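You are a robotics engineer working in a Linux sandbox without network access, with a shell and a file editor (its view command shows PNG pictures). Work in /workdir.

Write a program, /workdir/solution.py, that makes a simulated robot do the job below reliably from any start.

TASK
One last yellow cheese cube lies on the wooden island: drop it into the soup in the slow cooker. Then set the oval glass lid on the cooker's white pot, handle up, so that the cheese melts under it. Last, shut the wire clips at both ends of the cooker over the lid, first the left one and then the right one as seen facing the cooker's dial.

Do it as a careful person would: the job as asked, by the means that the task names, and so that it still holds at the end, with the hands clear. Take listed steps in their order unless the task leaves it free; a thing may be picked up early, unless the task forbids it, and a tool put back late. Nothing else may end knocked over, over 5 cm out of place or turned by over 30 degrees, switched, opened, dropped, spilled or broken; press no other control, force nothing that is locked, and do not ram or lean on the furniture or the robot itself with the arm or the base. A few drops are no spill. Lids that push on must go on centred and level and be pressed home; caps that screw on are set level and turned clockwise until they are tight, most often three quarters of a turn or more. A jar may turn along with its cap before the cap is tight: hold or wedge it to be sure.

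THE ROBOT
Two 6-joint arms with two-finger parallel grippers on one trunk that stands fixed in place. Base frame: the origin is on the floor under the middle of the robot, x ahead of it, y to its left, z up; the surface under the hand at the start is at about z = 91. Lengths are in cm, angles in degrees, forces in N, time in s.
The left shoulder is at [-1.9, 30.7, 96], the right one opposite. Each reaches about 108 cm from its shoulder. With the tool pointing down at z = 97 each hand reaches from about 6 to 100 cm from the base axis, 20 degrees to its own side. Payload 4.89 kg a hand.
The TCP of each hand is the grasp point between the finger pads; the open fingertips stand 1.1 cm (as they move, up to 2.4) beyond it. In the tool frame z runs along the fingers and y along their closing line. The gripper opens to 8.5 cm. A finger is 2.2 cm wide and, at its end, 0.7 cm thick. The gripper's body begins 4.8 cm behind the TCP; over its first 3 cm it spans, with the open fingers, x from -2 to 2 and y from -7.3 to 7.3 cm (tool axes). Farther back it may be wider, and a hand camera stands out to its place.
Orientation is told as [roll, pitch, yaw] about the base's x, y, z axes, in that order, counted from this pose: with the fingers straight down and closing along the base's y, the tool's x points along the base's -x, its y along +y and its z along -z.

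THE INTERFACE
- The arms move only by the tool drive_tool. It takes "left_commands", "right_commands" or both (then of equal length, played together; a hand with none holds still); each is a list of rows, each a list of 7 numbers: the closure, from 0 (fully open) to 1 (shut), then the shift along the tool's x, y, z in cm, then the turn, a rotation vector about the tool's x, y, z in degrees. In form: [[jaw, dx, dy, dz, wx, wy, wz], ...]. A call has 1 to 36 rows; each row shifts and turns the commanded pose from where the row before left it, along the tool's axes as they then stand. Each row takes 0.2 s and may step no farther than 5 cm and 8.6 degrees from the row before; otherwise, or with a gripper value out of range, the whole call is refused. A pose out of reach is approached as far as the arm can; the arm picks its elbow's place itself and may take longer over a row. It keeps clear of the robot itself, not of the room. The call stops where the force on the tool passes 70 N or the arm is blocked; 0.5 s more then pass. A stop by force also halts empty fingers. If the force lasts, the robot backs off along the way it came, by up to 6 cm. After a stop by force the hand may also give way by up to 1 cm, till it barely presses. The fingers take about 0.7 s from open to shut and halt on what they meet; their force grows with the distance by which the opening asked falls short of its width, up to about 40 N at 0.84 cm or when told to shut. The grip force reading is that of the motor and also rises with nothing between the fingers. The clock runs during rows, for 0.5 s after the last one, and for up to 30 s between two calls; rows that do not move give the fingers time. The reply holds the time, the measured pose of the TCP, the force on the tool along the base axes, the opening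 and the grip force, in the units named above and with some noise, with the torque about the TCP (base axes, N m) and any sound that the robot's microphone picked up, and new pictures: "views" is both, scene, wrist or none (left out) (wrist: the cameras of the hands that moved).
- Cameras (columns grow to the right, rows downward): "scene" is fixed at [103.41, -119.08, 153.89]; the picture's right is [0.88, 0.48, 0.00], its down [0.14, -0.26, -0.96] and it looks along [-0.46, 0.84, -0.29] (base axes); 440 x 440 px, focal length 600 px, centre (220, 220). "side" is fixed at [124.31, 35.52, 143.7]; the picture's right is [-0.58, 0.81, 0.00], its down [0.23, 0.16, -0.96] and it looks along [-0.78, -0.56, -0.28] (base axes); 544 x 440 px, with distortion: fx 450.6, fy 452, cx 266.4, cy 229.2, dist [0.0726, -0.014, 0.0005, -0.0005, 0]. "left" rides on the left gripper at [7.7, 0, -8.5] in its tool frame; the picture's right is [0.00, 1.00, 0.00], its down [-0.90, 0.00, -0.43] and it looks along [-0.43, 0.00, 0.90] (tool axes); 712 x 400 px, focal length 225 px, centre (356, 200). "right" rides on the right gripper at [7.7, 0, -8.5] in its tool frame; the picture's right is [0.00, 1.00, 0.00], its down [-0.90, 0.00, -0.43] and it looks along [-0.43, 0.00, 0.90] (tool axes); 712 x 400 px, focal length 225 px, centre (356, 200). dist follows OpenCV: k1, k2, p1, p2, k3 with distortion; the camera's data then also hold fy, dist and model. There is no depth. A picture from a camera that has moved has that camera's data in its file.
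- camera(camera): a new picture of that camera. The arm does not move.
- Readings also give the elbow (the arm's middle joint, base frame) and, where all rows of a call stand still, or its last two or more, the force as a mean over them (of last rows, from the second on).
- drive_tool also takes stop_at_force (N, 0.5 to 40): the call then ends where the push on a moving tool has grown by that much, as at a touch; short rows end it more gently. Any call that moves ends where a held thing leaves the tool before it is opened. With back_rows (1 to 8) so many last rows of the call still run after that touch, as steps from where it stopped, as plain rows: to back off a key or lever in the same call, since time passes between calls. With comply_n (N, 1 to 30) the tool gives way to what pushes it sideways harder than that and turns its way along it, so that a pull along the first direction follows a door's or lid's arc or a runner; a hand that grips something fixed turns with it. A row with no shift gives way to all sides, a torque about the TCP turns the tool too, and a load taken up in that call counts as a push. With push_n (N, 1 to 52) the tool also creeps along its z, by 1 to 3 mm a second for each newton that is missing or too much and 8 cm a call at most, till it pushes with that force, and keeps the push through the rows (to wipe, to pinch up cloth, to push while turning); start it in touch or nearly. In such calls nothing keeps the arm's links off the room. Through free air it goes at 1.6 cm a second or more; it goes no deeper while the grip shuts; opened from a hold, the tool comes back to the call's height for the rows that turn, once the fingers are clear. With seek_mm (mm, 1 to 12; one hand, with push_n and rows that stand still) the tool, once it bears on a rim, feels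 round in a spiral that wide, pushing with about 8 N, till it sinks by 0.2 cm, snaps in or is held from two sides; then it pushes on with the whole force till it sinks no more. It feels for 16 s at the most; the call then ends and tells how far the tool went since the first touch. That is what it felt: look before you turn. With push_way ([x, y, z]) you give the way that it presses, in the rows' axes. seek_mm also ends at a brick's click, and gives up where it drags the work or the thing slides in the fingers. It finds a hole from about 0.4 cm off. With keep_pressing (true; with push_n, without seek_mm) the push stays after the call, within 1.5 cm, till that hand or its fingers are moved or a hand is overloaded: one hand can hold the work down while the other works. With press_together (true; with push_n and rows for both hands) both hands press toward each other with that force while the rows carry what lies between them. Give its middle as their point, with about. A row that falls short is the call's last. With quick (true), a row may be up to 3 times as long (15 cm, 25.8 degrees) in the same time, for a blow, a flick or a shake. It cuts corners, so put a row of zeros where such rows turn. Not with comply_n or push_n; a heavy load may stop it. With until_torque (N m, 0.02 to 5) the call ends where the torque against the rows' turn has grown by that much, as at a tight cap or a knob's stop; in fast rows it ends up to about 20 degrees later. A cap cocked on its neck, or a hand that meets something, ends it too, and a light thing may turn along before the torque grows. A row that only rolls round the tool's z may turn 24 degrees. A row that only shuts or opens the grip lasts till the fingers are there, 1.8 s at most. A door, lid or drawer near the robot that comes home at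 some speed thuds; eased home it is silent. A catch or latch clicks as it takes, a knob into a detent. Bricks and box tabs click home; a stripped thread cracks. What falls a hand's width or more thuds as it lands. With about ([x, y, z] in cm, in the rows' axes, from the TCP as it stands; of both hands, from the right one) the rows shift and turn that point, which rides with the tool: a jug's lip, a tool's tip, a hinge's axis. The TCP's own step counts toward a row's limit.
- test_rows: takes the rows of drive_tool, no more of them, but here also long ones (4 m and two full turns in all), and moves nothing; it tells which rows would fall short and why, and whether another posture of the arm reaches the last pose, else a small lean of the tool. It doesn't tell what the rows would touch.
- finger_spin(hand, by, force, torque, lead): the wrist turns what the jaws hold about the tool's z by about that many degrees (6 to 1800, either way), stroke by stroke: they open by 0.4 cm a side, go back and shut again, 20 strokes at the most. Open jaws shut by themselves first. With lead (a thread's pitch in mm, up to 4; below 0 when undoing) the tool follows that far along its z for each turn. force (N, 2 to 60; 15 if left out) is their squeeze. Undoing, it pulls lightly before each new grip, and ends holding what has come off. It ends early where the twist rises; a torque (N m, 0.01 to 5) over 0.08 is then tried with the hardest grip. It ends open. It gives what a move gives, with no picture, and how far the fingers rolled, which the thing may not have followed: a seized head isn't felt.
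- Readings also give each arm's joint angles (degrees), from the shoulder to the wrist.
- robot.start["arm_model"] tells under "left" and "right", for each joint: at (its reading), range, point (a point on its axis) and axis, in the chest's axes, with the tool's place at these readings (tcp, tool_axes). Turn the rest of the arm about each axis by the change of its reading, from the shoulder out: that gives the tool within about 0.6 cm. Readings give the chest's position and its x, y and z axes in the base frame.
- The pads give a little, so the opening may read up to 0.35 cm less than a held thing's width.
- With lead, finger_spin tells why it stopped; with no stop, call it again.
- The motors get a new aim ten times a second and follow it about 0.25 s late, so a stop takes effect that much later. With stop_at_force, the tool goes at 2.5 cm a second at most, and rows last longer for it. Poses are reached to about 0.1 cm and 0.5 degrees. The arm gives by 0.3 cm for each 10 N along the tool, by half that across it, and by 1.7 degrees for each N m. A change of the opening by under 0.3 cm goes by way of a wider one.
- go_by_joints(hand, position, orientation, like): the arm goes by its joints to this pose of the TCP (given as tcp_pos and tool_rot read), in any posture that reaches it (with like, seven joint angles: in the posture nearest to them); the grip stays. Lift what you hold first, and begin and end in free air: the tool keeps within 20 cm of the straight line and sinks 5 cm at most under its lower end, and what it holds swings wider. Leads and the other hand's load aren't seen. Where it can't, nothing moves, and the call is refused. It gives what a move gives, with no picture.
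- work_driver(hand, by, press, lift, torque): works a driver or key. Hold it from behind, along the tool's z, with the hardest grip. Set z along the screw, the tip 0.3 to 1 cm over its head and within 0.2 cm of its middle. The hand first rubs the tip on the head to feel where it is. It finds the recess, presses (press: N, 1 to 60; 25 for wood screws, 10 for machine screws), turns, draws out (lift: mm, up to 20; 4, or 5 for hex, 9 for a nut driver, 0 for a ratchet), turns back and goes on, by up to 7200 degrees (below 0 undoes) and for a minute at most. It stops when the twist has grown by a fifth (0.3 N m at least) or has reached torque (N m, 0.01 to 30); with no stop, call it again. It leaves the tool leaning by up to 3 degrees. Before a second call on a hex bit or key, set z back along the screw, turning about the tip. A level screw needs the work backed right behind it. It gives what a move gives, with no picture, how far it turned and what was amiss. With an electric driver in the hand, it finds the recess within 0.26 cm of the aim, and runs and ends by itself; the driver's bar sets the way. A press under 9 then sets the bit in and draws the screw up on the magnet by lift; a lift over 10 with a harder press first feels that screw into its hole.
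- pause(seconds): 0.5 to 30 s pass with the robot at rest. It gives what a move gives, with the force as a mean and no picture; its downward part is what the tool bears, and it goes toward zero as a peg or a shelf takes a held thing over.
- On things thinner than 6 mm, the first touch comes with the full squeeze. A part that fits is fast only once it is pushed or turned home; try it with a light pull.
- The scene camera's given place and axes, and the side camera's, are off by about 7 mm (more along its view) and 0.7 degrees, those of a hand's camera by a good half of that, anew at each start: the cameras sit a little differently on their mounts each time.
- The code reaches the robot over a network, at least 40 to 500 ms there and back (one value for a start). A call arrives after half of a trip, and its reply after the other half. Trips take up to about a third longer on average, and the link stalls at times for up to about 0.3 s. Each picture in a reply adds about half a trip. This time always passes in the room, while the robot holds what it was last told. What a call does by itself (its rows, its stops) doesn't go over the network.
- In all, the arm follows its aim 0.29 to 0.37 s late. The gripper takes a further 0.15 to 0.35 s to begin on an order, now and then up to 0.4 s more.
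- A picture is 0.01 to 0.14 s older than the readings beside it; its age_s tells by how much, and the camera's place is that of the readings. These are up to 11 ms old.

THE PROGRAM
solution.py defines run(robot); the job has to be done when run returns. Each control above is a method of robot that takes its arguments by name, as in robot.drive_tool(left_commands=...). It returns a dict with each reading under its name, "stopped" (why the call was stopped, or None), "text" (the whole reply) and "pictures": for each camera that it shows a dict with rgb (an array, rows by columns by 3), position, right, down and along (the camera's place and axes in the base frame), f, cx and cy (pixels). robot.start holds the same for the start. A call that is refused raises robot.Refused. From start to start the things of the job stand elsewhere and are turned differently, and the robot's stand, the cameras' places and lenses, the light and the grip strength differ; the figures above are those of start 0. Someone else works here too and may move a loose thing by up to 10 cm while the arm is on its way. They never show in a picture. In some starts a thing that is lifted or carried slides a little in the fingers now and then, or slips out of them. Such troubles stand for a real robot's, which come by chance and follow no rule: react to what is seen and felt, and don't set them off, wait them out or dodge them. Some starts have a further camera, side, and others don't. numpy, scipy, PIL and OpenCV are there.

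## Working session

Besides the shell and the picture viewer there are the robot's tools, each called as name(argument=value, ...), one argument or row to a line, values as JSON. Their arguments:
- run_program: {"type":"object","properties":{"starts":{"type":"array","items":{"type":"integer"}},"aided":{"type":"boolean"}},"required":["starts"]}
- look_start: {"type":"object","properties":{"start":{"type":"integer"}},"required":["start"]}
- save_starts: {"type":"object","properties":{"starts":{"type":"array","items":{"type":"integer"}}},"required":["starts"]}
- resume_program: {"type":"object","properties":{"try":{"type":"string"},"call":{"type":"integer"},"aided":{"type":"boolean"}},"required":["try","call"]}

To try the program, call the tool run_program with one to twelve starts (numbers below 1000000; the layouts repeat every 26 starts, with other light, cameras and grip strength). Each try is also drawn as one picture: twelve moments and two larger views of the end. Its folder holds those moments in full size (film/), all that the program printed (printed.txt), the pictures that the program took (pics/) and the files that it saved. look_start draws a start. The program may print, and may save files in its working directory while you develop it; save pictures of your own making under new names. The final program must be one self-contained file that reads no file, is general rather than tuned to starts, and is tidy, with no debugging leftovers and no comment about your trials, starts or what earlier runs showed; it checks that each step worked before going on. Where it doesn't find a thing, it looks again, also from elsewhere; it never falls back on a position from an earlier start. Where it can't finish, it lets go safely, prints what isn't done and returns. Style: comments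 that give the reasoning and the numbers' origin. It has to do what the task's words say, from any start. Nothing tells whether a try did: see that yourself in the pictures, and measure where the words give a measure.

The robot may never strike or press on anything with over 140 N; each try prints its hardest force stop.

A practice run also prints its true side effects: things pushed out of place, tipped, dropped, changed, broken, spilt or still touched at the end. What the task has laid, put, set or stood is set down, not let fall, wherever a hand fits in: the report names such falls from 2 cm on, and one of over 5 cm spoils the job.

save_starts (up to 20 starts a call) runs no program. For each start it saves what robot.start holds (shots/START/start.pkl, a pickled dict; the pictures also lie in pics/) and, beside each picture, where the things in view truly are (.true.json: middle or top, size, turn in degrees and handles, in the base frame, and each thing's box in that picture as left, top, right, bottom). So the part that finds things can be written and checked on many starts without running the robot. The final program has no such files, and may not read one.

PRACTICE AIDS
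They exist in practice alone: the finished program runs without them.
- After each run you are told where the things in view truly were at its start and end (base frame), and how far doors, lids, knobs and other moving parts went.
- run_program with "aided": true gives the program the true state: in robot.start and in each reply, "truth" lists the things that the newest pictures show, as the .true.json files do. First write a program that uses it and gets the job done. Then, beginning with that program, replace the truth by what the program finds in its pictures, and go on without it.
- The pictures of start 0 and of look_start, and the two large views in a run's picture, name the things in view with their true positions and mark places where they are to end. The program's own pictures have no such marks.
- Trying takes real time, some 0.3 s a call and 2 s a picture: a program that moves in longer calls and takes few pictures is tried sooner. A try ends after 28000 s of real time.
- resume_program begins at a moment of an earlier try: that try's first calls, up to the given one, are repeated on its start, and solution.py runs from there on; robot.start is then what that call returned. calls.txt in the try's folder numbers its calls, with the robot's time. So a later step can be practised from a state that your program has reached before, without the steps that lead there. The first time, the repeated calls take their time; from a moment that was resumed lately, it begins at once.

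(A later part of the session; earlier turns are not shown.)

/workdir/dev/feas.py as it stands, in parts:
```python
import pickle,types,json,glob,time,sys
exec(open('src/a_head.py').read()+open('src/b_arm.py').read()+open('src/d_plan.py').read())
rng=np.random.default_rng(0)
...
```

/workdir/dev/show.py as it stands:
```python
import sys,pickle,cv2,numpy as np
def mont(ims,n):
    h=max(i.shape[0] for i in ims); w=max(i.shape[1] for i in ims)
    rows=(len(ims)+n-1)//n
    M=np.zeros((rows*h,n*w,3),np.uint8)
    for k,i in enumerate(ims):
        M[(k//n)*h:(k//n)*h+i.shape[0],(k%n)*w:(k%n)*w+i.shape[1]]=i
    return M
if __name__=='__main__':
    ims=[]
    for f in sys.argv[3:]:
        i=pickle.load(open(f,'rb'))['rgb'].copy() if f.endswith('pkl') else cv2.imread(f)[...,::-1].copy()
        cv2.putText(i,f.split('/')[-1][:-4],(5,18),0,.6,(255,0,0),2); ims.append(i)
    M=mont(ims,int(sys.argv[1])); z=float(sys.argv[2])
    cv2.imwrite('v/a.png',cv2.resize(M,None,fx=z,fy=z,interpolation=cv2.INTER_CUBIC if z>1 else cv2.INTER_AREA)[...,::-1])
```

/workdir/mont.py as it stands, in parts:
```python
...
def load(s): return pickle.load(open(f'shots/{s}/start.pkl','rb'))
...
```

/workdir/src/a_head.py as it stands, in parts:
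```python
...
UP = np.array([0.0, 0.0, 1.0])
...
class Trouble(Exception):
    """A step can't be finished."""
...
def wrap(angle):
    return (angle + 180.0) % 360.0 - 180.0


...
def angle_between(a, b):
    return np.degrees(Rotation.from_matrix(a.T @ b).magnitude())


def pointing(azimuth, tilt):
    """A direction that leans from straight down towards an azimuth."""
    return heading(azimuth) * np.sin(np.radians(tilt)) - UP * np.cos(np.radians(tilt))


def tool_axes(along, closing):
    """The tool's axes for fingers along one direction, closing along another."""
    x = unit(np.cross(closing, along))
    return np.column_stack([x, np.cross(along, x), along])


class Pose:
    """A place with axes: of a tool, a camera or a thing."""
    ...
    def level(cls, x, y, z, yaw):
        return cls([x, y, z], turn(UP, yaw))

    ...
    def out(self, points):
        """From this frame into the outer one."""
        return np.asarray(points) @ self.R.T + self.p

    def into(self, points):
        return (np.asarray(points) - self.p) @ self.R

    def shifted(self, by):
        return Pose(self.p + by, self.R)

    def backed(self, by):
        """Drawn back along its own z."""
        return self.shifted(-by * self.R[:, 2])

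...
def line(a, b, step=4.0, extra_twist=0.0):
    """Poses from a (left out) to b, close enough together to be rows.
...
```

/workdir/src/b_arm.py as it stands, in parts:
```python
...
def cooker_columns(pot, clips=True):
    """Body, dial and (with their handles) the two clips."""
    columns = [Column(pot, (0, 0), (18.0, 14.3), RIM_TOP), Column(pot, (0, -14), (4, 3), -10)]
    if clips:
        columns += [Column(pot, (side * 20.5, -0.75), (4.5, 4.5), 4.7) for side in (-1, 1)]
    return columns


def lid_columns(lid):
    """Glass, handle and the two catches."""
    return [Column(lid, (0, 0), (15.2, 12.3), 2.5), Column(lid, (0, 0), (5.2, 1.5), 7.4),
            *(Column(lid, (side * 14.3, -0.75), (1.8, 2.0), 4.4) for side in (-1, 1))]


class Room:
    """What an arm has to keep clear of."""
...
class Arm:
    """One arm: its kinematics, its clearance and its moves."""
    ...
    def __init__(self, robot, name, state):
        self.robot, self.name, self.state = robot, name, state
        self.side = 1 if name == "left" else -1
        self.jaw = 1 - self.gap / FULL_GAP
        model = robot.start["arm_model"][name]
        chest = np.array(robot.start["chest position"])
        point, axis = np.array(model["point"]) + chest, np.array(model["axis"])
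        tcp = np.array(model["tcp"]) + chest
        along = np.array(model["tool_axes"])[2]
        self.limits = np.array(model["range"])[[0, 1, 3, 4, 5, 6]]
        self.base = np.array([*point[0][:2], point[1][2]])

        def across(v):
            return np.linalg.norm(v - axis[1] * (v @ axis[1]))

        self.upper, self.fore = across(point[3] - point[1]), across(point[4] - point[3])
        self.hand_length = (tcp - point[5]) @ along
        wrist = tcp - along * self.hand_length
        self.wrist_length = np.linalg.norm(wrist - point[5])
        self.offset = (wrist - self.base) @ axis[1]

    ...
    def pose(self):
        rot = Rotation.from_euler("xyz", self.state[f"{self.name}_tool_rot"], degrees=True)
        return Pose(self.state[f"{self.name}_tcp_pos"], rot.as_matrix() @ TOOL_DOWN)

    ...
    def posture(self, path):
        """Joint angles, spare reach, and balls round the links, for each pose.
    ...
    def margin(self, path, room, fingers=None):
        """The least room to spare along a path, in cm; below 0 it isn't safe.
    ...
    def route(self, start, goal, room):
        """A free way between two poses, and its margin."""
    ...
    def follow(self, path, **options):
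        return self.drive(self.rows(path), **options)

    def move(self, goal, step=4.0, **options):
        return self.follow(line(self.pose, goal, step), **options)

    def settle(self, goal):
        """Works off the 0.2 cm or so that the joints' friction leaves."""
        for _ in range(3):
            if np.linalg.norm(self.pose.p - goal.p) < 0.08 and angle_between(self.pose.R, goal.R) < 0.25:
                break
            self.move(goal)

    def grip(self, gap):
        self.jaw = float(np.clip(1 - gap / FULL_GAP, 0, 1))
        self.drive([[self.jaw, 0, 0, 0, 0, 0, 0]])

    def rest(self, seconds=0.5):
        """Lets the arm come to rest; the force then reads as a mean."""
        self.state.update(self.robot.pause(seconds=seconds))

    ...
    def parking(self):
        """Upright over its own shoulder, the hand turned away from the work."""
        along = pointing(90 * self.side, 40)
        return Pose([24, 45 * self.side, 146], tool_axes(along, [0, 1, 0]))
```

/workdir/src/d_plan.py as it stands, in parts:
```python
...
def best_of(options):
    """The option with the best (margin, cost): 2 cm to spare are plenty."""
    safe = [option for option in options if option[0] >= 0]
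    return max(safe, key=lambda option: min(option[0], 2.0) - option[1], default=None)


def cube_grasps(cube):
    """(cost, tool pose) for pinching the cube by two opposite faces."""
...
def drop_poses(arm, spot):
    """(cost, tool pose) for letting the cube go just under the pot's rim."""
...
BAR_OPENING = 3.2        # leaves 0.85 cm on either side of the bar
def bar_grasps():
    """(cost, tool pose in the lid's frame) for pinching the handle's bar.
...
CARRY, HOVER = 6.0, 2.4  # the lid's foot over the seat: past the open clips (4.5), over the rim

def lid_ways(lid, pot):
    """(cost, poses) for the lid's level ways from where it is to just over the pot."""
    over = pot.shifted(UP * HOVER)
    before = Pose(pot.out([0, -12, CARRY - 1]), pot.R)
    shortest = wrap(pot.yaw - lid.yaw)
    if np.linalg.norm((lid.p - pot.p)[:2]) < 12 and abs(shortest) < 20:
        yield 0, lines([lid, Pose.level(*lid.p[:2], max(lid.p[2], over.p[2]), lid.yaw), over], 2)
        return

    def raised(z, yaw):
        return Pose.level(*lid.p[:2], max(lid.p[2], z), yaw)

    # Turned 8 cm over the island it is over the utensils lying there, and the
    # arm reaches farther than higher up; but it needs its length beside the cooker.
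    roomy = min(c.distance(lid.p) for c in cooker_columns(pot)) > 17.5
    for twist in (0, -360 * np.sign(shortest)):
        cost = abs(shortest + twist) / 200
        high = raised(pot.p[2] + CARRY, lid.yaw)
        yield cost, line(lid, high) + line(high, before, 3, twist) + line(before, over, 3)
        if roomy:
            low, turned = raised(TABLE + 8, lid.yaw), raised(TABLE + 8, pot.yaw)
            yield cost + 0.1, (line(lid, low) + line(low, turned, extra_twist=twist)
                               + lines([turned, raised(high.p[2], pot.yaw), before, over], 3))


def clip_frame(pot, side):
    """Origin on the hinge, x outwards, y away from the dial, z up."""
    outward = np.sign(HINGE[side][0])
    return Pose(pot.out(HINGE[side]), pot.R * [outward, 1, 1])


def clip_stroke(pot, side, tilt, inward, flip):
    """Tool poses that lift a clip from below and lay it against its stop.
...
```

```bash
cd /workdir; python3 - <<'E'
s=open('src/d_plan.py').read()
a=s.index("def lid_ways("); b=s.index("def clip_frame")
s=s[:a]+'''def lid_ways(lid, goal):
    """(cost, poses) for the lid's level ways from where it is to just over a goal."""
    over = goal.shifted(UP * HOVER)
    if np.linalg.norm((lid.p - goal.p)[:2]) > 10:
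        # High enough first, then turning on the way in from the dial's side.
        start = Pose.level(*lid.p[:2], max(lid.p[2], goal.p[2] + CARRY), lid.yaw)
        end = Pose(goal.out([0, -12, CARRY - 1]), goal.R)
    else:
        # On the spot.  Turned, it has to pass over clips or over utensils.
        rise = HOVER + 1 if abs(wrap(goal.yaw - lid.yaw)) < 15 else CARRY + 1
        start = Pose.level(*lid.p[:2], max(lid.p[2], goal.p[2] + rise), lid.yaw)
        end = goal.shifted(UP * rise)
    shortest = wrap(goal.yaw - lid.yaw)
    for twist in (0, -360 * np.sign(shortest)):
        yield (abs(shortest + twist) / 200,
               line(lid, start, 3) + line(start, end, 3, twist) + line(end, over, 3))


'''+s[b:]
open('src/d_plan.py','w').write(s)
E
cat > dev/x1.py <<'E'
import pickle
class X:
    def __init__(s,robot):
        s.robot=robot; s.state=dict(robot.start); s.arms=[Arm(robot,h,s.state) for h in('left','right')]; s.T={}; s.n=0; s.note(robot.start); s.log=[]
    def note(s,r):
        for t in r.get('truth') or []: s.T[t['name']]=t
    def th(s,n,z=None):
        t=s.T[n]; return Pose.level(*t['centre'][:2],t['centre'][2] if z is None else z,t['yaw'])
    @property
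    def pot(s): return s.th('stoneware crock',111.8)
    @property
    def lid(s): return s.th('glass lid',s.T['glass lid']['foot_top_z'][0])
    @property
    def cube(s): return s.th('cheese cube')
    def look(s,a,tag):
        r=s.robot.camera(camera=a.name); s.state.update(r); s.note(r)
        s.log.append(dict(r['pictures'][a.name],tag=tag,hand=a.name,tcp=a.pose.p,R=a.pose.R,gap=a.gap,T=dict(s.T),seen=[t['name'] for t in r['truth']]))
        pickle.dump(s.log,open('log.pkl','wb'))
    def room(s,a,cols,parked=True):
        o=s.arms[a is s.arms[0]]; _,_,c,r=o.posture([o.parking if parked else o.pose]); return Room(cols,s.pot.p[0]-52,(c[0],r))
    def cols(s): return cooker_columns(s.pot)+lid_columns(s.lid)
    def travel(s,a,g):
        m,path=a.route(a.pose,g,s.room(a,s.cols(),False))
        if m<0: raise Trouble('no route %.1f'%m)
        st=a.follow(path); s.say(a,'travel m%.1f n%d'%(m,len(path)),g,st)
    def say(s,a,tag,g=None,st=None):
        ex=s.state['text'].split('chest axes')[1].split('\n')[1:]
        print('%5.1f'%s.state['clock'],a.name[0],tag,'' if g is None else f'err {(a.pose.p-g.p).round(2)} {angle_between(a.pose.R,g.R):.1f}','F',a.force,'M',a.moment,'gap',a.gap,' | '.join(e[:70] for e in ex))
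    def use(s,a):
        o=s.arms[a is s.arms[0]]
        if np.linalg.norm(o.pose.p-o.parking.p)>3: s.travel(o,o.parking)
    def survey(s):
        for a in s.arms:
            s.log.append(dict(s.robot.start['pictures'][a.name],tag='start',hand=a.name,tcp=a.pose.p,R=a.pose.R,gap=a.gap,T=dict(s.T),seen=[]))
        for a in s.arms:
            a.move(Pose([54,a.pose.p[1],140],tool_axes(pointing(0,22),[0,1,0]))); s.look(a,'survey')
    def cheese(s):
        o=[]
        for a in s.arms:
            R=s.room(a,s.cols())
            d=best_of((a.margin([p,p.shifted(UP*4).backed(6)],R),c,p) for c,p in drop_poses(a,s.pot.out([-3.5,3,-.6])))
            if d: o+=[(min(d[0],a.margin([g,g.backed(12)],R)),c+d[1],a,g,d[2]) for c,g in cube_grasps(s.cube)]
        _,_,a,g,d=best_of(o); s.use(a); a.grip(4.5)
        for k in range(3):
            s.travel(a,g.backed(12)); c0=s.cube; s.look(a,'cube12')
            if np.linalg.norm(c0.p-s.cube.p)<.3: break
            print('CUBE MOVED',c0.p,s.cube.p,c0.yaw,s.cube.yaw)
            g=best_of((a.margin([g,g.backed(12)],s.room(a,s.cols())),c+angle_between(a.pose.R,g.R)/200,g) for c,g in cube_grasps(s.cube))[2]
        a.move(g.backed(4)); s.look(a,'cube4'); print('cube',s.cube.p)
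        st=a.move(g,1,stop_at_force=6); s.say(a,'down',g,st); a.grip(1.15); s.say(a,'grip')
        st=a.move(g.backed(12)); s.say(a,'up'); s.look(a,'cubeheld')
        s.travel(a,d.shifted(UP*4).backed(6)); s.look(a,'overpot'); a.move(d,2); s.say(a,'drop',d); s.look(a,'low'); a.grip(4); s.say(a,'open')
        a.move(d.shifted(UP*4).backed(6)); s.look(a,'dropped'); print('cube',s.cube.p)
    def plan_lid(s,goal,arms):
        o=[]; lid=s.lid
        for a in arms:
            R=s.room(a,cooker_columns(s.pot))
            ways=list(lid_ways(lid,goal))
            for c,g in bar_grasps():
                if a.margin([goal.shifted(UP*HOVER)@g],R)<0: continue
                for tw,w in ways:
                    o.append((a.margin([(lid@g).backed(14),lid@g]+[p@g for p in w]+[goal@g,(goal@g).backed(8)],R),c+tw,a,g,w))
        return best_of(o)
    def lidjob(s,goal,off=(0,0,0),arms=None):
        b=s.plan_lid(goal,arms or s.arms)
        if b is None:
            print('TWO STAGE'); s.lidjob(s.lid@Pose.level(0,0,0,179.9)); b=s.plan_lid(goal,s.arms)
        m,_,a,g,w=b; print('lid plan',m,a.name,g.tilt,g.p); s.use(a); a.grip(BAR_OPENING)
        for k in range(3):
            l0=s.lid; s.travel(a,(l0@g).backed(14)); s.look(a,'lid14')
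            if np.linalg.norm(l0.p-s.lid.p)<.3: break
            print('LID MOVED',l0.p,s.lid.p,l0.yaw,s.lid.yaw); m,_,a,g,w=s.plan_lid(goal,[a])
        a.move((l0@g).backed(5)); s.look(a,'lid5'); print('lid',s.lid.p)
        st=a.move(l0@g,1,stop_at_force=6); a.settle(l0@g); s.say(a,'down',l0@g); a.grip(0); a.rest(); s.say(a,'grip'); s.look(a,'lid0')
        a.follow([p@g for p in w[:2]]); a.rest(); s.say(a,'lift'); s.look(a,'lifted'); print(s.T['glass lid'])
        a.follow([p@g for p in w[2:]]); a.rest(); s.say(a,'over',w[-1]@g); s.look(a,'over'); print(s.T['glass lid'])
        for o in (off if isinstance(off,list) else [off]):
            tgt=goal@Pose.level(o[0],o[1],0,o[2]); a.move(tgt.shifted(UP*HOVER)@g); a.settle(tgt.shifted(UP*HOVER)@g); a.rest(); F0,M0=a.force,a.moment
            st=a.move(tgt.shifted(-UP*.6)@g,.25,stop_at_force=5); s.say(a,f'set {o}',tgt@g); a.rest(); print('   dF',(a.force-F0).round(1),'dM',(a.moment-M0).round(2),'z',round(a.pose.p[2]-(tgt@g).p[2],2)); s.look(a,'set'); print('   ',s.T['glass lid'])
        a.grip(BAR_OPENING); s.say(a,'open'); s.look(a,'released'); a.move(a.pose.backed(5),2); a.move(a.pose.backed(9)); s.look(a,'lidon'); print(s.T['glass lid'])
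    def clip(s,side,steps=False):
        o=[]; pot=s.pot
        for a in s.arms:
            R=s.room(a,cooker_columns(pot,False)+lid_columns(pot))
            for tilt,inw,flip in itertools.product((55,65,75),(0,10,20),(1,-1)):
                k=clip_stroke(pot,side,tilt,inw,flip)
                o.append((a.margin([k[0].backed(8)]+k,R),abs(tilt-65)/20+inw/15+(flip<0)+.5*(a.name!=side),a,k))
        m,_,a,k=best_of(o); s.use(a); a.grip(0); out=clip_frame(pot,side).R[:,0]
        s.travel(a,k[0].backed(9).shifted(out*1)); s.look(a,'clipopen'+side)
        a.move(k[0],2); s.say(a,'under',k[0])
        if steps:
            for p in k[1:]:
                a.move(p); s.look(a,'clipstep'); s.say(a,'step %s'%s.T[side+' lid clip']['now'])
        else: a.follow(k[1:-1]); s.say(a,'arc',k[-2])
        a.move(k[-1].shifted(-out*.8),.25,stop_at_force=8); s.say(a,'push',k[-1])
        a.move(a.pose.shifted(out*2.5)); a.move(a.pose.backed(7).shifted(UP*3)); s.look(a,'clipshut'+side); print(side,s.T[side+' lid clip']['now'],s.T['glass lid'])
E
cat > dev/r1.py <<'E'
def run(robot):
    x=X(robot); x.survey(); x.cheese(); x.lidjob(x.pot,[(0,.8,0),(.8,0,0),(0,-.5,0),(-.5,0,0),(0,.3,0),(0,0,6),(0,0,0)]); x.clip('left',True); x.clip('right')
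    for a in x.arms: x.travel(a,a.parking)
E
cat src/a_head.py src/b_arm.py src/d_plan.py dev/x1.py dev/r1.py > solution.py
```

```text
(no output)
```

run_program(
  starts=[1],
  aided=true,
)

```text
start 1: the program crashed; ended at 0 s after 1 calls; force stops 0; side effects: none; picture: runs/006_start1/film.png
truly, at the start (base frame, cm): cheese cube middle [47.6, -19.8, 91.8], turned -67.0 degrees; stoneware crock middle [70.0, -10.0, 105.5], turned -104.0 degrees; glass lid middle [32.0, 7.0, 94.8], turned -90.0 degrees; crock rim top [70.0, -10.0, 111.8], turned -104.0 degrees; left lid clip middle [74.8, 11.6, 111.1], turned to 16.0 degrees (shut 90.0, open 16.0); right lid clip middle [63.7, -31.2, 111.1], turned to 16.0 degrees (shut 90.0, open 16.0); melting cheese piece middle [60.3, -7.2, 109.3], turned -104.0 degrees; beef crumble middle [61.4, -5.5, 109.4], turned -104.0 degrees; celery piece middle [61.4, -7.1, 109.4], turned -104.0 degrees; potato chunk middle [63.3, -5.2, 109.7], turned -104.0 degrees; potato chunk middle [65.1, -1.5, 109.5], turned -104.0 degrees; beef crumble middle [60.3, -10.7, 109.6], turned -104.0 degrees; beef crumble middle [62.2, -9.8, 109.8], turned -104.0 degrees; beef crumble middle [63.7, -7.7, 109.6], turned -104.0 degrees; carrot piece middle [65.9, -3.9, 109.6], turned -104.0 degrees; potato chunk middle [60.3, -12.3, 109.3], turned -104.0 degrees
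truly, at the end (base frame, cm): cheese cube middle [47.6, -19.8, 91.8], turned -67.0 degrees; stoneware crock middle [70.0, -10.0, 105.5], turned -104.0 degrees; glass lid middle [32.0, 7.0, 94.8], turned -90.0 degrees; crock rim top [70.0, -10.0, 111.8], turned -104.0 degrees; left lid clip middle [74.8, 11.6, 111.1], turned to 16.0 degrees (shut 90.0, open 16.0); right lid clip middle [63.7, -31.2, 111.1], turned to 16.0 degrees (shut 90.0, open 16.0); melting cheese piece middle [60.3, -7.2, 109.3], turned -104.0 degrees; beef crumble middle [61.4, -5.5, 109.4], turned -104.0 degrees; celery piece middle [61.4, -7.1, 109.4], turned -104.0 degrees; potato chunk middle [63.3, -5.2, 109.7], turned -104.0 degrees; potato chunk middle [65.1, -1.5, 109.5], turned -104.0 degrees; beef crumble middle [60.3, -10.7, 109.6], turned -104.0 degrees; beef crumble middle [62.2, -9.8, 109.8], turned -104.0 degrees; beef crumble middle [63.7, -7.7, 109.6], turned -104.0 degrees; carrot piece middle [65.9, -3.9, 109.6], turned -104.0 degrees; potato chunk middle [60.3, -12.3, 109.3], turned -104.0 degrees
truly, parts that move: left lid clip turns from 90 (shut) to 16 (open) degrees: 16 at the start, 16 to 16 on the way, 16 at the end; right lid clip turns from 90 (shut) to 16 (open) degrees: 16 at the start, 16 to 16 on the way, 16 at the end
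Traceback (most recent call last):
  File "solution.py", line 583, in run
    x=X(robot); x.survey(); x.cheese(); x.lidjob(x.pot,[(0,.8,0),(.8,0,0),(0,-.5,0),(-.5,0,0),(0,.3,0),(0,0,6),(0,0,0)]); x.clip('left',True); x.clip('right')
                ~~~~~~~~^^
  File "solution.py", line 521, in survey
    a.move(Pose([54,a.pose.p[1],140],tool_axes(pointing(0,22),[0,1,0]))); s.look(a,'survey')
    ~~~~~~^^^^^^^^^^^^^^^^^^^^^^^^^^^^^^^^^^^^^^^^^^^^^^^^^^^^^^^^^^^^^^
  File "solution.py", line 359, in move
    return self.follow(line(self.pose, goal, step), **options)
           ~~~~~~~~~~~^^^^^^^^^^^^^^^^^^^^^^^^^^^^^^^^^^^^^^^^
  File "solution.py", line 356, in follow
    return self.drive(self.rows(path), **options)
           ~~~~~~~~~~^^^^^^^^^^^^^^^^^^^^^^^^^^^^
  File "solution.py", line 348, in drive
    reply = self.robot.drive_tool(**{f"{self.name}_commands": rows[first:first + 36]},
Refused: -0.0023529411764704466 is not a number from 0 to 1
```

```bash
cd /workdir; sed -i 's|self.jaw = 1 - self.gap / FULL_GAP|self.jaw = float(np.clip(1 - self.gap / FULL_GAP, 0, 1))|' src/b_arm.py; cat src/a_head.py src/b_arm.py src/d_plan.py dev/x1.py dev/r1.py > solution.py
```

```text
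(no output)
```

run_program(
  starts=[1],
  aided=true,
)

```text
start 1: the program crashed; ended at 106 s after 100 calls; force stops 3, the hardest at 85 N; side effects: harm booked: cheese melted (soup cheese, law soup: 0.0 to 0.0948); spilled 1527 ml or g; spilled 48 ml, which were soaked up; something was spilt; glass lid was let fall 5 cm into its place; picture: runs/007_start1/film.png
truly, at the start (base frame, cm): cheese cube middle [47.6, -19.8, 91.8], turned -67.0 degrees; stoneware crock middle [70.0, -10.0, 105.5], turned -104.0 degrees; glass lid middle [32.0, 7.0, 94.8], turned -90.0 degrees; crock rim top [70.0, -10.0, 111.8], turned -104.0 degrees; left lid clip middle [74.8, 11.6, 111.1], turned to 16.0 degrees (shut 90.0, open 16.0); right lid clip middle [63.7, -31.2, 111.1], turned to 16.0 degrees (shut 90.0, open 16.0); melting cheese piece middle [60.3, -7.2, 109.3], turned -104.0 degrees; beef crumble middle [61.4, -5.5, 109.4], turned -104.0 degrees; celery piece middle [61.4, -7.1, 109.4], turned -104.0 degrees; potato chunk middle [63.3, -5.2, 109.7], turned -104.0 degrees; potato chunk middle [65.1, -1.5, 109.5], turned -104.0 degrees; beef crumble middle [60.3, -10.7, 109.6], turned -104.0 degrees; beef crumble middle [62.2, -9.8, 109.8], turned -104.0 degrees; beef crumble middle [63.7, -7.7, 109.6], turned -104.0 degrees; carrot piece middle [65.9, -3.9, 109.6], turned -104.0 degrees; potato chunk middle [60.3, -12.3, 109.3], turned -104.0 degrees
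truly, at the end (base frame, cm): cheese cube middle [77.3, -9.0, 100.1], turned -1.0 degrees; stoneware crock middle [73.0, -11.8, 105.5], turned -102.0 degrees; glass lid middle [32.3, 7.0, 94.8], turned -90.0 degrees; crock rim top [73.0, -11.8, 111.8], turned -102.0 degrees; left lid clip middle [77.7, 9.7, 111.1], turned to 16.0 degrees (shut 90.0, open 16.0); right lid clip middle [67.6, -33.3, 111.1], turned to 16.0 degrees (shut 90.0, open 16.0); beef crumble middle [73.0, -7.5, 106.6], turned 146.0 degrees; potato chunk middle [78.4, -15.0, 108.5], turned -72.0 degrees; carrot piece middle [72.7, -11.6, 105.7], turned 44.0 degrees; beef crumble middle [72.9, -4.4, 106.0], turned 121.0 degrees; melting cheese piece middle [70.9, -7.7, 105.4], turned -109.0 degrees; celery piece middle [68.4, -15.3, 105.7], turned -73.0 degrees; melting cheese piece middle [74.4, -5.9, 105.7], turned -142.0 degrees; potato chunk middle [65.4, -13.4, 105.4], turned 122.0 degrees; carrot piece middle [75.4, -7.5, 105.8], turned 93.0 degrees; melting cheese piece middle [72.6, -9.4, 105.0], turned 154.0 degrees
truly, parts that move: left lid clip turns from 90 (shut) to 16 (open) degrees: 16 at the start, 16 to 16 on the way, 16 at the end; right lid clip turns from 90 (shut) to 16 (open) degrees: 16 at the start, 16 to 16 on the way, 16 at the end; heat dial turns from 0 (shut) to 180 (open) degrees: 60 at the start, 60 to 60 on the way, 60 at the end
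stopped in row 3 (right hand): the force on the tool changed by as muc
   dF [ 1.  -1.3 -2.3] dM [ 0.    0.02 -0.04] z 3.19
    {'name': 'glass lid', 'centre': [32.3, 7.0, 94.8], 'size': [30.7, 24.7, 7.5], 'yaw': -90.0, 'tilt': 0, 'foot_top_z': [91.0, 98.5], 'handles': [[32.3, 7.0, 97.5]]}
 92.5 r set (0, 0, 6) err [-0.09 -0.02  3.08] 0.5 F [-6.1  2.4  6. ] M [-0.03  0.1  -0.06] gap 0.07 stops so far: 3, the hardest at 85 N | stopped in row 1 (right hand): the force on the tool changed by as muc
   dF [ 17.3  -2.7 -39.4] dM [0.24 0.26 0.09] z 3.08
    {'name': 'glass lid', 'centre': [32.3, 7.0, 94.8], 'size': [30.7, 24.7, 7.5], 'yaw': -90.0, 'tilt': 0, 'foot_top_z': [91.0, 98.5], 'handles': [[32.3, 7.0, 97.5]]}
 99.7 r set (0, 0, 0) err [-0.08  0.03  2.81] 0.4 F [-6.5  3.7  2.6] M [ 0.01  0.08 -0.03] gap 0.03 stops so far: 3, the hardest at 85 N | stopped in row 2 (right hand): the force on the tool changed by as muc
   dF [ 16.2  -7.1 -39.1] dM [0.21 0.18 0.07] z 2.81
    {'name': 'glass lid', 'centre': [32.3, 7.0, 94.8], 'size': [30.7, 24.7, 7.5], 'yaw': -90.0, 'tilt': 0, 'foot_top_z': [91.0, 98.5], 'handles': [[32.3, 7.0, 97.5]]}
102.7 r open  F [-4.9  1.9  0. ] M [ 0.01  0.04 -0.04] gap 3.41 stops so far: 3, the hardest at 85 N
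{'name': 'glass lid', 'centre': [32.3, 7.0, 94.8], 'size': [30.7, 24.7, 7.5], 'yaw': -90.0, 'tilt': 0, 'foot_top_z': [91.0, 98.5], 'handles': [[32.3, 7.0, 97.5]]}
Traceback (most recent call last):
  File "solution.py", line 583, in run
    x=X(robot); x.survey(); x.cheese(); x.lidjob(x.pot,[(0,.8,0),(.8,0,0),(0,-.5,0),(-.5,0,0),(0,.3,0),(0,0,6),(0,0,0)]); x.clip('left',True); x.clip('right')
                                                                                                                          ~~~~~~^^^^^^^^^^^^^
  File "solution.py", line 573, in clip
    m,_,a,k=best_of(o); s.use(a); a.grip(0); out=clip_frame(pot,side).R[:,0]
                        ~~~~~^^^
  File "solution.py", line 516, in use
    if np.linalg.norm(o.pose.p-o.parking.p)>3: s.travel(o,o.parking)
                                               ~~~~~~~~^^^^^^^^^^^^^
  File "solution.py", line 509, in travel
    if m<0: raise Trouble('no route %.1f'%m)
            ^^^^^^^^^^^^^^^^^^^^^^^^^^^^^^^^
<run_path>.Trouble: no route -1.0
```

```bash
cd /workdir; cut -c1-260 runs/007_start1/printed.txt | head -32; cat > dev/showlog.py <<'E'
import sys,pickle,cv2,numpy as np
from show import mont
L=pickle.load(open(sys.argv[1]+'/log.pkl','rb')); print([(i,p['tag']) for i,p in enumerate(L)])
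ims=[]
for k in sys.argv[4:]:
    p=L[int(k)]; i=p['rgb'].copy(); cv2.putText(i,f"{k} {p['tag']} {p['hand']}",(5,20),0,.7,(255,0,0),2); ims.append(i)
z=float(sys.argv[3])
if ims: cv2.imwrite('v/a.png',cv2.resize(mont(ims,int(sys.argv[2])),None,fx=z,fy=z,interpolation=cv2.INTER_CUBIC if z>1 else cv2.INTER_AREA)[...,::-1])
E
python3 dev/showlog.py runs/007_start1 3 .7 2 3 10 11 12 13 14 15 16
```

```text
  7.7 l travel m3.6 n14 err [-0.13 -0.11 -0.13] 0.4 F [-0.6 -0.3  0.3] M [ 0.03  0.01 -0.01] gap 8.52 
 12.1 r travel m2.8 n11 err [ 0.07 -0.09  0.03] 0.1 F [ 0.4 -0.2 -0.7] M [-0.02 -0.03  0.04] gap 4.52 
cube [ 47.6 -19.8  91.8]
 16.0 r down err [ 0.09 -0.06  0.06] 0.4 F [-0.1 -0.3  0.7] M [ 0.   -0.01 -0.02] gap 4.52 
 18.1 r grip  F [ 0.5 -1.9 -0.1] M [ 0.01 -0.01 -0.02] gap 1.89 
 19.4 r up  F [ 0.2  0.8 -0.4] M [-0.01 -0.01  0.02] gap 1.89 
 23.1 r travel m2.8 n14 err [ 0.14  0.31 -0.03] 0.4 F [-0.4 -0.5 -0.1] M [ 0.02 -0.01 -0.01] gap 1.89 
 24.9 r drop err [-0.05 -0.14 -0.05] 0.2 F [ 0.5 -0.6 -0.4] M [0.   0.   0.03] gap 1.89 
 26.4 r open  F [ 0.7  0.4 -0.1] M [-0.04  0.05  0.02] gap 3.98 
cube [ 73.9  -7.6 100.1]
lid plan 3.721695903800196 right 10.000000000000012 [-1.13374740e-18 -1.85155001e-02  6.60500662e+00]
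 33.6 r travel m2.6 n14 err [ 0.06  0.01 -0.02] 0.3 F [-0.2  0.5  0.2] M [0.   0.02 0.  ] gap 3.21 
lid [32.  7. 91.]
 40.6 r down err [-0.    0.05 -0.06] 0.4 F [-0.5  0.2 -0.4] M [-0.01  0.01 -0.01] gap 3.21 
 43.3 r grip  F [-0.4 -0.6 -1. ] M [ 0.21 -0.03  0.02] gap 1.41 
 45.8 r lift  F [ 0.1 -0.6  0.2] M [ 0.02 -0.03  0.  ] gap 0.01 
{'name': 'glass lid', 'centre': [32.3, 7.0, 94.8], 'size': [30.7, 24.7, 7.5], 'yaw': -90.0, 'tilt': 0, 'foot_top_z': [91.0, 98.5], 'handles': [[32.3, 7.0, 97.5]]}
 47.9 r over err [-38.08  16.95 -17.28] 14.1 F [ 0.3 -1.5  0.3] M [-0.02  0.01 -0.02] gap 0.01 
{'name': 'glass lid', 'centre': [32.3, 7.0, 94.8], 'size': [30.7, 24.7, 7.5], 'yaw': -90.0, 'tilt': 0, 'foot_top_z': [91.0, 98.5], 'handles': [[32.3, 7.0, 97.5]]}
 56.1 r set (0, 0.8, 0) err [-0.24  0.26  3.47] 0.6 F [-5.3  1.6  1. ] M [ 0.01  0.13 -0.03] gap 0.08 stops so far: 1, the hardest at 85 N | stopped in row 3 (right hand): the force on the tool changed by as muc
   dF [-1.3 -0.5 -1.5] dM [-0.02  0.05 -0.01] z 3.48
    {'name': 'glass lid', 'centre': [32.3, 7.0, 94.8], 'size': [30.7, 24.7, 7.5], 'yaw': -90.0, 'tilt': 0, 'foot_top_z': [91.0, 98.5], 'handles': [[32.3, 7.0, 97.5]]}
 63.5 r set (0.8, 0, 0) err [-0.16  0.13  3.21] 0.9 F [-4.7  2.9  1.8] M [ 0.05  0.12 -0.01] gap 0.08 stops so far: 2, the hardest at 85 N | stopped in row 3 (right hand): the force on the tool changed by as muc
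   dF [ 1.   0.  -3.3] dM [ 0.   -0.02 -0.02] z 3.21
    {'name': 'glass lid', 'centre': [32.3, 7.0, 94.8], 'size': [30.7, 24.7, 7.5], 'yaw': -90.0, 'tilt': 0, 'foot_top_z': [91.0, 98.5], 'handles': [[32.3, 7.0, 97.5]]}
 70.8 r set (0, -0.5, 0) err [-0.09  0.    2.98] 0.5 F [-6.4  0.2  1.8] M [-0.02  0.07 -0.08] gap 0.02 stops so far: 2, the hardest at 85 N | stopped in row 3 (right hand): the force on the tool changed by as muc
   dF [ 18.2  16.5 -39.2] dM [0.62 0.13 0.54] z 2.99
    {'name': 'glass lid', 'centre': [32.3, 7.0, 94.8], 'size': [30.7, 24.7, 7.5], 'yaw': -90.0, 'tilt': 0, 'foot_top_z': [91.0, 98.5], 'handles': [[32.3, 7.0, 97.5]]}
 78.0 r set (-0.5, 0, 0) err [-0.2   0.13  3.05] 0.9 F [-8.1 -0.9  5.6] M [-0.08  0.07 -0.11] gap 0.0 stops so far: 2, the hardest at 85 N | stopped in row 2 (right hand): the force on the tool changed by as muc
   dF [ 21.3  16.5 -46.8] dM [0.7  0.06 0.62] z 3.06
    {'name': 'glass lid', 'centre': [32.3, 7.0, 94.8], 'size': [30.7, 24.7, 7.5], 'yaw': -90.0, 'tilt': 0, 'foot_top_z': [91.0, 98.5], 'handles': [[32.3, 7.0, 97.5]]}
 85.6 r set (0, 0.3, 0) err [-0.14  0.13  3.17] 0.4 F [-4.7  1.6  0.3] M [ 0.05  0.06 -0.06] gap 0.04 stops so far: 3, the hardest at 85 N | stopped in row 3 (right hand): the force on the tool changed by as muc
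[(0, 'start'), (1, 'start'), (2, 'survey'), (3, 'survey'), (4, 'cube12'), (5, 'cube4'), (6, 'cubeheld'), (7, 'overpot'), (8, 'low'), (9, 'dropped'), (10, 'lid14'), (11, 'lid5'), (12, 'lid0'), (13, 'lifted'), (14, 'over'), (15, 'set'), (16, 'set'), (17, 'set'), (18, 'set'), (19, 'set'), (20, 'set'), (21, 'set'), (22, 'released'), (23, 'lidon')]
```

View /workdir/v/a.png

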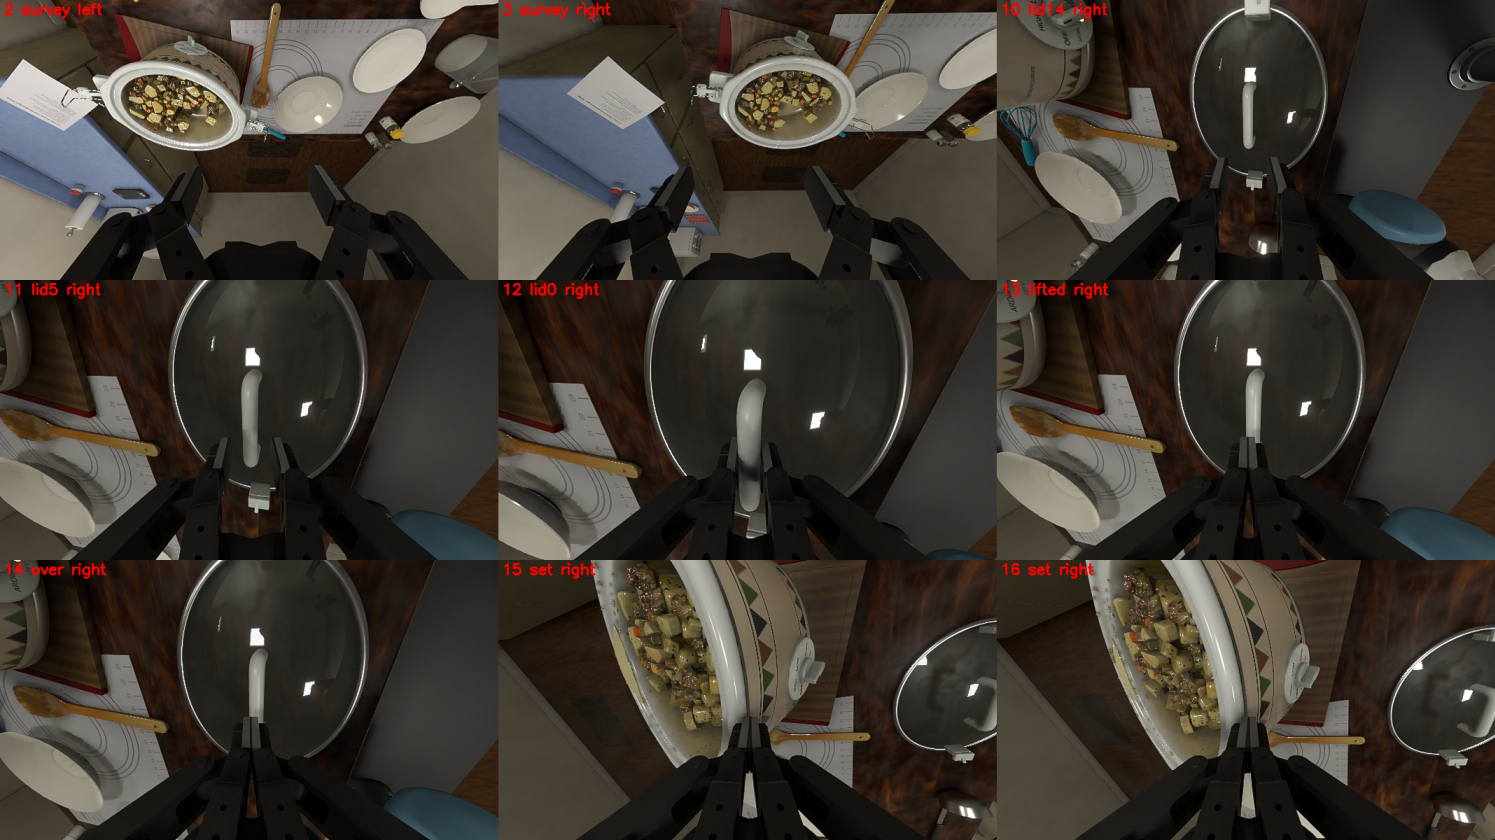

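```bash
cd /workdir; sed -n '28,40p' runs/007_start1/calls.txt; cat > dev/r2.py <<'E'
def run(robot):
    x=X(robot); a=x.arms[1]; a.jaw=1
    print(robot.start['text'].split('right_tcp')[1])
    for i in range(9):
        a.move(a.pose.shifted(UP*1.0)); x.say(a,'lift z%.1f g%.1f'%(a.pose.p[2],x.state['right_grasp_force'])); 
        if a.gap<1: break
    print(x.state['text'].split('right_tcp')[1]); x.look(a,'l'); print(x.T['glass lid'])
    if a.gap<1:
        x.T['stoneware crock']=dict(centre=[70,-10,105.5],yaw=-104)
        a.grip(BAR_OPENING); a.move(a.pose.shifted(UP*5))
        g=x.plan_lid(x.pot,[a])[3]; x.travel(a,(x.lid@g).backed(8)); a.move(x.lid@g,1); a.grip(0)
        for i in range(5):
            a.move(a.pose.shifted(UP*3.0)); a.rest(); x.say(a,'lift z%.1f g%.1f'%(a.pose.p[2],x.state['right_grasp_force'])); 
            if a.gap<1: break
        x.look(a,'l'); print(x.T['glass lid'])
E
cat src/a_head.py src/b_arm.py src/d_plan.py dev/x1.py dev/r2.py > solution.py
```

```text
28 38.8 s drive_tool
29 39.7 s drive_tool
30 40.6 s drive_tool
31 42.1 s drive_tool
32 43.3 s pause
33 43.4 s camera
34 44.7 s drive_tool
35 45.8 s pause
36 45.9 s camera
37 46.8 s drive_tool
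38 47.9 s pause
39 48.0 s camera
40 51.1 s drive_tool
```

resume_program(
  try="007_start1",
  call=33,
  aided=true,
)

```text
start 1: the program crashed; ended at 44 s after 0 calls; force stops 0; side effects: cooker lid is still touched; picture: runs/008_start1/film.png
truly, at the start (base frame, cm): cheese cube middle [47.6, -19.8, 91.8], turned -67.0 degrees; stoneware crock middle [70.0, -10.0, 105.5], turned -104.0 degrees; glass lid middle [32.0, 7.0, 94.8], turned -90.0 degrees; crock rim top [70.0, -10.0, 111.8], turned -104.0 degrees; left lid clip middle [74.8, 11.6, 111.1], turned to 16.0 degrees (shut 90.0, open 16.0); right lid clip middle [63.7, -31.2, 111.1], turned to 16.0 degrees (shut 90.0, open 16.0); melting cheese piece middle [60.3, -7.2, 109.3], turned -104.0 degrees; beef crumble middle [61.4, -5.5, 109.4], turned -104.0 degrees; celery piece middle [61.4, -7.1, 109.4], turned -104.0 degrees; potato chunk middle [63.3, -5.2, 109.7], turned -104.0 degrees; potato chunk middle [65.1, -1.5, 109.5], turned -104.0 degrees; beef crumble middle [60.3, -10.7, 109.6], turned -104.0 degrees; beef crumble middle [62.2, -9.8, 109.8], turned -104.0 degrees; beef crumble middle [63.7, -7.7, 109.6], turned -104.0 degrees; carrot piece middle [65.9, -3.9, 109.6], turned -104.0 degrees; potato chunk middle [60.3, -12.3, 109.3], turned -104.0 degrees
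truly, at the end (base frame, cm): cheese cube middle [73.9, -7.6, 100.1], turned 67.0 degrees; stoneware crock middle [70.0, -10.0, 105.5], turned -104.0 degrees; glass lid middle [32.0, 7.0, 94.8], turned -90.0 degrees; crock rim top [70.0, -10.0, 111.8], turned -104.0 degrees; left lid clip middle [74.8, 11.6, 111.1], turned to 16.0 degrees (shut 90.0, open 16.0); right lid clip middle [63.7, -31.2, 111.1], turned to 16.0 degrees (shut 90.0, open 16.0); heat dial middle [56.5, -6.7, 98.3], turned to 60.0 degrees (shut 0.0, open 180.0); melting cheese piece middle [60.3, -7.2, 109.3], turned -104.0 degrees; beef crumble middle [61.4, -5.5, 109.4], turned -104.0 degrees; celery piece middle [61.4, -7.1, 109.4], turned -104.0 degrees; beef chunk middle [61.3, -10.9, 104.3], turned -104.0 degrees; beef crumble middle [60.3, -10.7, 109.6], turned -104.0 degrees; potato chunk middle [61.1, -10.9, 107.2], turned -104.0 degrees; beef chunk middle [66.4, -2.7, 100.9], turned -104.0 degrees; potato chunk middle [63.3, -5.2, 109.7], turned -104.0 degrees; potato chunk middle [66.3, -2.6, 104.0], turned -104.0 degrees
truly, parts that move: left lid clip turns from 90 (shut) to 16 (open) degrees: 16 at the start, 16 to 16 on the way, 16 at the end; right lid clip turns from 90 (shut) to 16 (open) degrees: 16 at the start, 16 to 16 on the way, 16 at the end; heat dial turns from 0 (shut) to 180 (open) degrees: 60 at the start, 60 to 60 on the way, 60 at the end
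Traceback (most recent call last):
  File "solution.py", line 584, in run
    print(robot.start['text'].split('right_tcp')[1])
          ~~~~~~~~~~~~~~~~~~~~~~~~~~~~~~~~~~~~~~^^^
IndexError: list index out of range
```

```bash
cd /workdir; sed -i "s/print(robot.start\['text'\].split('right_tcp')\[1\])/print(robot.start['text'], x.state['right_grasp_force'])/; s/x.state\['text'\].split('right_tcp')\[1\]/x.state['text'][-400:]/" dev/r2.py; sed -i "s/ex=s.state\['text'\].split('chest axes')\[1\].split('\\\\n')\[1:\]/ex=[e for e in s.state['text'].split('\\\\n') if not e.startswith(('left_','right_','chest','clock','left joints','right joints'))]/" dev/x1.py; grep -n "ex=" dev/x1.py; cat src/a_head.py src/b_arm.py src/d_plan.py dev/x1.py dev/r2.py > solution.py
```

```text
27:        ex=[e for e in s.state['text'].split('\n') if not e.startswith(('left_','right_','chest','clock','left joints','right joints'))]
```

resume_program(
  try="007_start1",
  call=33,
  aided=true,
)

```text
start 1: the program ran to its end; ended at 60 s after 15 calls; force stops 0; side effects: none; picture: runs/009_start1/film.png
truly, at the start (base frame, cm): cheese cube middle [47.6, -19.8, 91.8], turned -67.0 degrees; stoneware crock middle [70.0, -10.0, 105.5], turned -104.0 degrees; glass lid middle [32.0, 7.0, 94.8], turned -90.0 degrees; crock rim top [70.0, -10.0, 111.8], turned -104.0 degrees; left lid clip middle [74.8, 11.6, 111.1], turned to 16.0 degrees (shut 90.0, open 16.0); right lid clip middle [63.7, -31.2, 111.1], turned to 16.0 degrees (shut 90.0, open 16.0); melting cheese piece middle [60.3, -7.2, 109.3], turned -104.0 degrees; beef crumble middle [61.4, -5.5, 109.4], turned -104.0 degrees; celery piece middle [61.4, -7.1, 109.4], turned -104.0 degrees; potato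 chunk middle [63.3, -5.2, 109.7], turned -104.0 degrees; potato chunk middle [65.1, -1.5, 109.5], turned -104.0 degrees; beef crumble middle [60.3, -10.7, 109.6], turned -104.0 degrees; beef crumble middle [62.2, -9.8, 109.8], turned -104.0 degrees; beef crumble middle [63.7, -7.7, 109.6], turned -104.0 degrees; carrot piece middle [65.9, -3.9, 109.6], turned -104.0 degrees; potato chunk middle [60.3, -12.3, 109.3], turned -104.0 degrees
truly, at the end (base frame, cm): stoneware crock middle [70.0, -10.0, 105.5], turned -104.0 degrees; glass lid middle [32.8, -2.8, 94.8], turned -89.0 degrees; crock rim top [70.0, -10.0, 111.8], turned -104.0 degrees; left lid clip middle [74.8, 11.6, 111.1], turned to 16.0 degrees (shut 90.0, open 16.0); right lid clip middle [63.7, -31.2, 111.1], turned to 16.0 degrees (shut 90.0, open 16.0); heat dial middle [56.5, -6.7, 98.3], turned to 60.0 degrees (shut 0.0, open 180.0); melting cheese piece middle [60.3, -7.2, 109.3], turned -104.0 degrees; beef crumble middle [61.4, -5.5, 109.4], turned -104.0 degrees; celery piece middle [61.4, -7.1, 109.4], turned -104.0 degrees; beef chunk middle [61.3, -10.9, 104.3], turned -104.0 degrees; beef crumble middle [60.3, -10.7, 109.6], turned -104.0 degrees; potato chunk middle [61.1, -10.9, 107.2], turned -104.0 degrees; potato chunk middle [63.3, -5.2, 109.7], turned -104.0 degrees; potato chunk middle [60.3, -12.3, 109.3], turned -104.0 degrees; potato chunk middle [65.1, -1.5, 109.5], turned -104.0 degrees; beef chunk middle [66.4, -2.7, 100.9], turned -104.0 degrees
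truly, parts that move: left lid clip turns from 90 (shut) to 16 (open) degrees: 16 at the start, 16 to 16 on the way, 16 at the end; right lid clip turns from 90 (shut) to 16 (open) degrees: 16 at the start, 16 to 16 on the way, 16 at the end; heat dial turns from 0 (shut) to 180 (open) degrees: 60 at the start, 60 to 60 on the way, 60 at the end
taken 27.5
 44.6 r lift z98.5 g27.7  F [-0.7  0.3 -9.2] M [ 0.    0.   -0.01] gap 1.46 
 45.5 r lift z99.6 g28.0  F [-0.9 -0.2 -8.7] M [-0.04 -0.02 -0.01] gap 1.46 
 46.4 r lift z100.5 g28.0  F [-0.4 -0.3 -7.5] M [0.02 0.   0.01] gap 1.46 
 47.3 r lift z101.5 g27.5  F [ 0.   0.4 -7.7] M [0.01 0.01 0.03] gap 1.46 
 48.2 r lift z102.8 g0.1  F [1.4 0.  1.3] M [-0.02  0.05 -0.02] gap 1.67 
 49.4 r lift z103.6 g21.9  F [-0.5 -0.2  0.1] M [-0.01  0.    0.03] gap 0.0 stopped in row 1 (right hand): the held thing left the tool; the comma
gap: 0.0
right_grasp_force: 21.9
right_joint angles: [51.7, 6.4, 0.0, 101.2, 113.6, 97.9, -39.0]
right_elbow: [8.48, -38.09, 138.08]
right joints allow a turn about the tool's z of: [210.0, -130.0]
chest position: [-0.0, 0.01, 96.0]
chest axes: [[1.0, 0.0, 0.0], [0.0, 1.0, 0.0], [0.0, 0.0, 1.0]]
stopped in row 1 (right hand): the held thing left the tool; the commanded pose is now the measured one
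{'name': 'glass lid', 'centre': [32.0, 6.8, 94.8], 'size': [30.7, 24.7, 7.5], 'yaw': -90.0, 'tilt': 0, 'foot_top_z': [91.0, 98.5], 'handles': [[32.0, 6.8, 97.5]]}
 53.8 r travel m4.0 n3 err [-0.01  0.04 -0.02] 0.4 F [ 1.   1.9 -0.3] M [-0.06 -0.04  0.02] gap 3.18 
 59.6 r lift z100.6 g22.5  F [-1.2 -0.3 -0.3] M [-0.03 -0.03  0.  ] gap 0.0 
{'name': 'glass lid', 'centre': [32.8, -2.8, 94.8], 'size': [30.7, 24.7, 7.5], 'yaw': -89.0, 'tilt': 0, 'foot_top_z': [91.0, 98.5], 'handles': [[32.8, -2.8, 97.5]]}
```

```bash
cd /workdir; python3 - <<'E'
s=open('dev/x1.py').read()
a=s.index("        m,_,a,g,w=b; print('lid plan'"); b=s.index("        for o in (off if")
s=s[:a]+'''        m,_,a,g,w=b; print('lid plan',m,a.name,g.tilt,g.p); s.use(a)
        for k in range(5):
            a.grip(BAR_OPENING)
            if k: a.move(a.pose.backed(8)); s.look(a,'lidagain'); m,_,a,g,w=s.plan_lid(goal,[a])
            l0=s.lid; moved=False
            for d in (14,5,0):
                if d==14: s.travel(a,(l0@g).backed(14))
                else: a.move((l0@g).backed(d),2 if d else 1,stop_at_force=6)
                s.look(a,f'lid{d}open')
                if np.linalg.norm(l0.p-s.lid.p)>.3: print('LID MOVED',d,l0.p,s.lid.p,l0.yaw,s.lid.yaw); moved=True; break
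            if moved: continue
            a.settle(l0@g); a.grip(0); a.rest(); s.say(a,'grip'); s.look(a,'lid0')
            a.follow([p@g for p in w[:3]]); a.rest(); s.say(a,'lift'); s.look(a,'lifted'); print(s.T['glass lid'])
            if a.gap<1: print('SLIP'); continue
            a.follow([p@g for p in w[3:]]); a.rest(); s.say(a,'over',w[-1]@g); s.look(a,'over'); print(s.T['glass lid'])
            if a.gap<1: raise Trouble('late slip')
            break
'''+s[b:]
a=s.index("        for k in range(3):\n            s.travel(a,g.backed(12))"); b=s.index("        s.travel(a,d.shifted(UP*4).backed(6)); s.look(a,'overpot')")
s=s[:a]+'''        for k in range(5):
            if k:
                a.grip(4.5); a.move(a.pose.backed(8)); s.look(a,'cubeagain')
                g=best_of((a.margin([g,g.backed(12)],s.room(a,s.cols())),c+angle_between(a.pose.R,g.R)/200,g) for c,g in cube_grasps(s.cube))[2]
            c0=s.cube; moved=False
            for dd in (12,4,0):
                if dd==12: s.travel(a,g.backed(12))
                else: a.move(g.backed(dd),2 if dd else 1,stop_at_force=6)
                s.look(a,f'cube{dd}')
                if np.linalg.norm(c0.p-s.cube.p)>.3: print('CUBE MOVED',dd,c0.p,s.cube.p,c0.yaw,s.cube.yaw); moved=True; break
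            if moved: continue
            a.grip(1.15); s.say(a,'grip')
            st=a.move(g.backed(12)); a.rest(); s.say(a,'up'); s.look(a,'cubeheld')
            if a.gap<1.4: print('CUBE SLIP'); continue
            break
'''+s[b:]
s=s.replace("print('   ',s.T['glass lid'])","print('   ',lidstr(s))").replace("print(s.T['glass lid'])","print(lidstr(s))").replace(",s.T['glass lid'])",",lidstr(s))")
s+='''
def lidstr(s):
    t=s.T['glass lid']; return f"lid-pot {s.pot.into(t['centre']).round(2)} yaw {t['yaw']} tilt {t['tilt']} foot {t['foot_top_z']} pot {s.pot.p[:2]}"
'''
s=s.replace("' | '.join(e[:70] for e in ex)","' | '.join(e[:12]+'..'+e[25:60] if e.startswith('stopped') else e[:80] for e in ex)")
open('dev/x1.py','w').write(s)
E
cat src/a_head.py src/b_arm.py src/d_plan.py dev/x1.py dev/r1.py > solution.py
```

```text
(no output)
```

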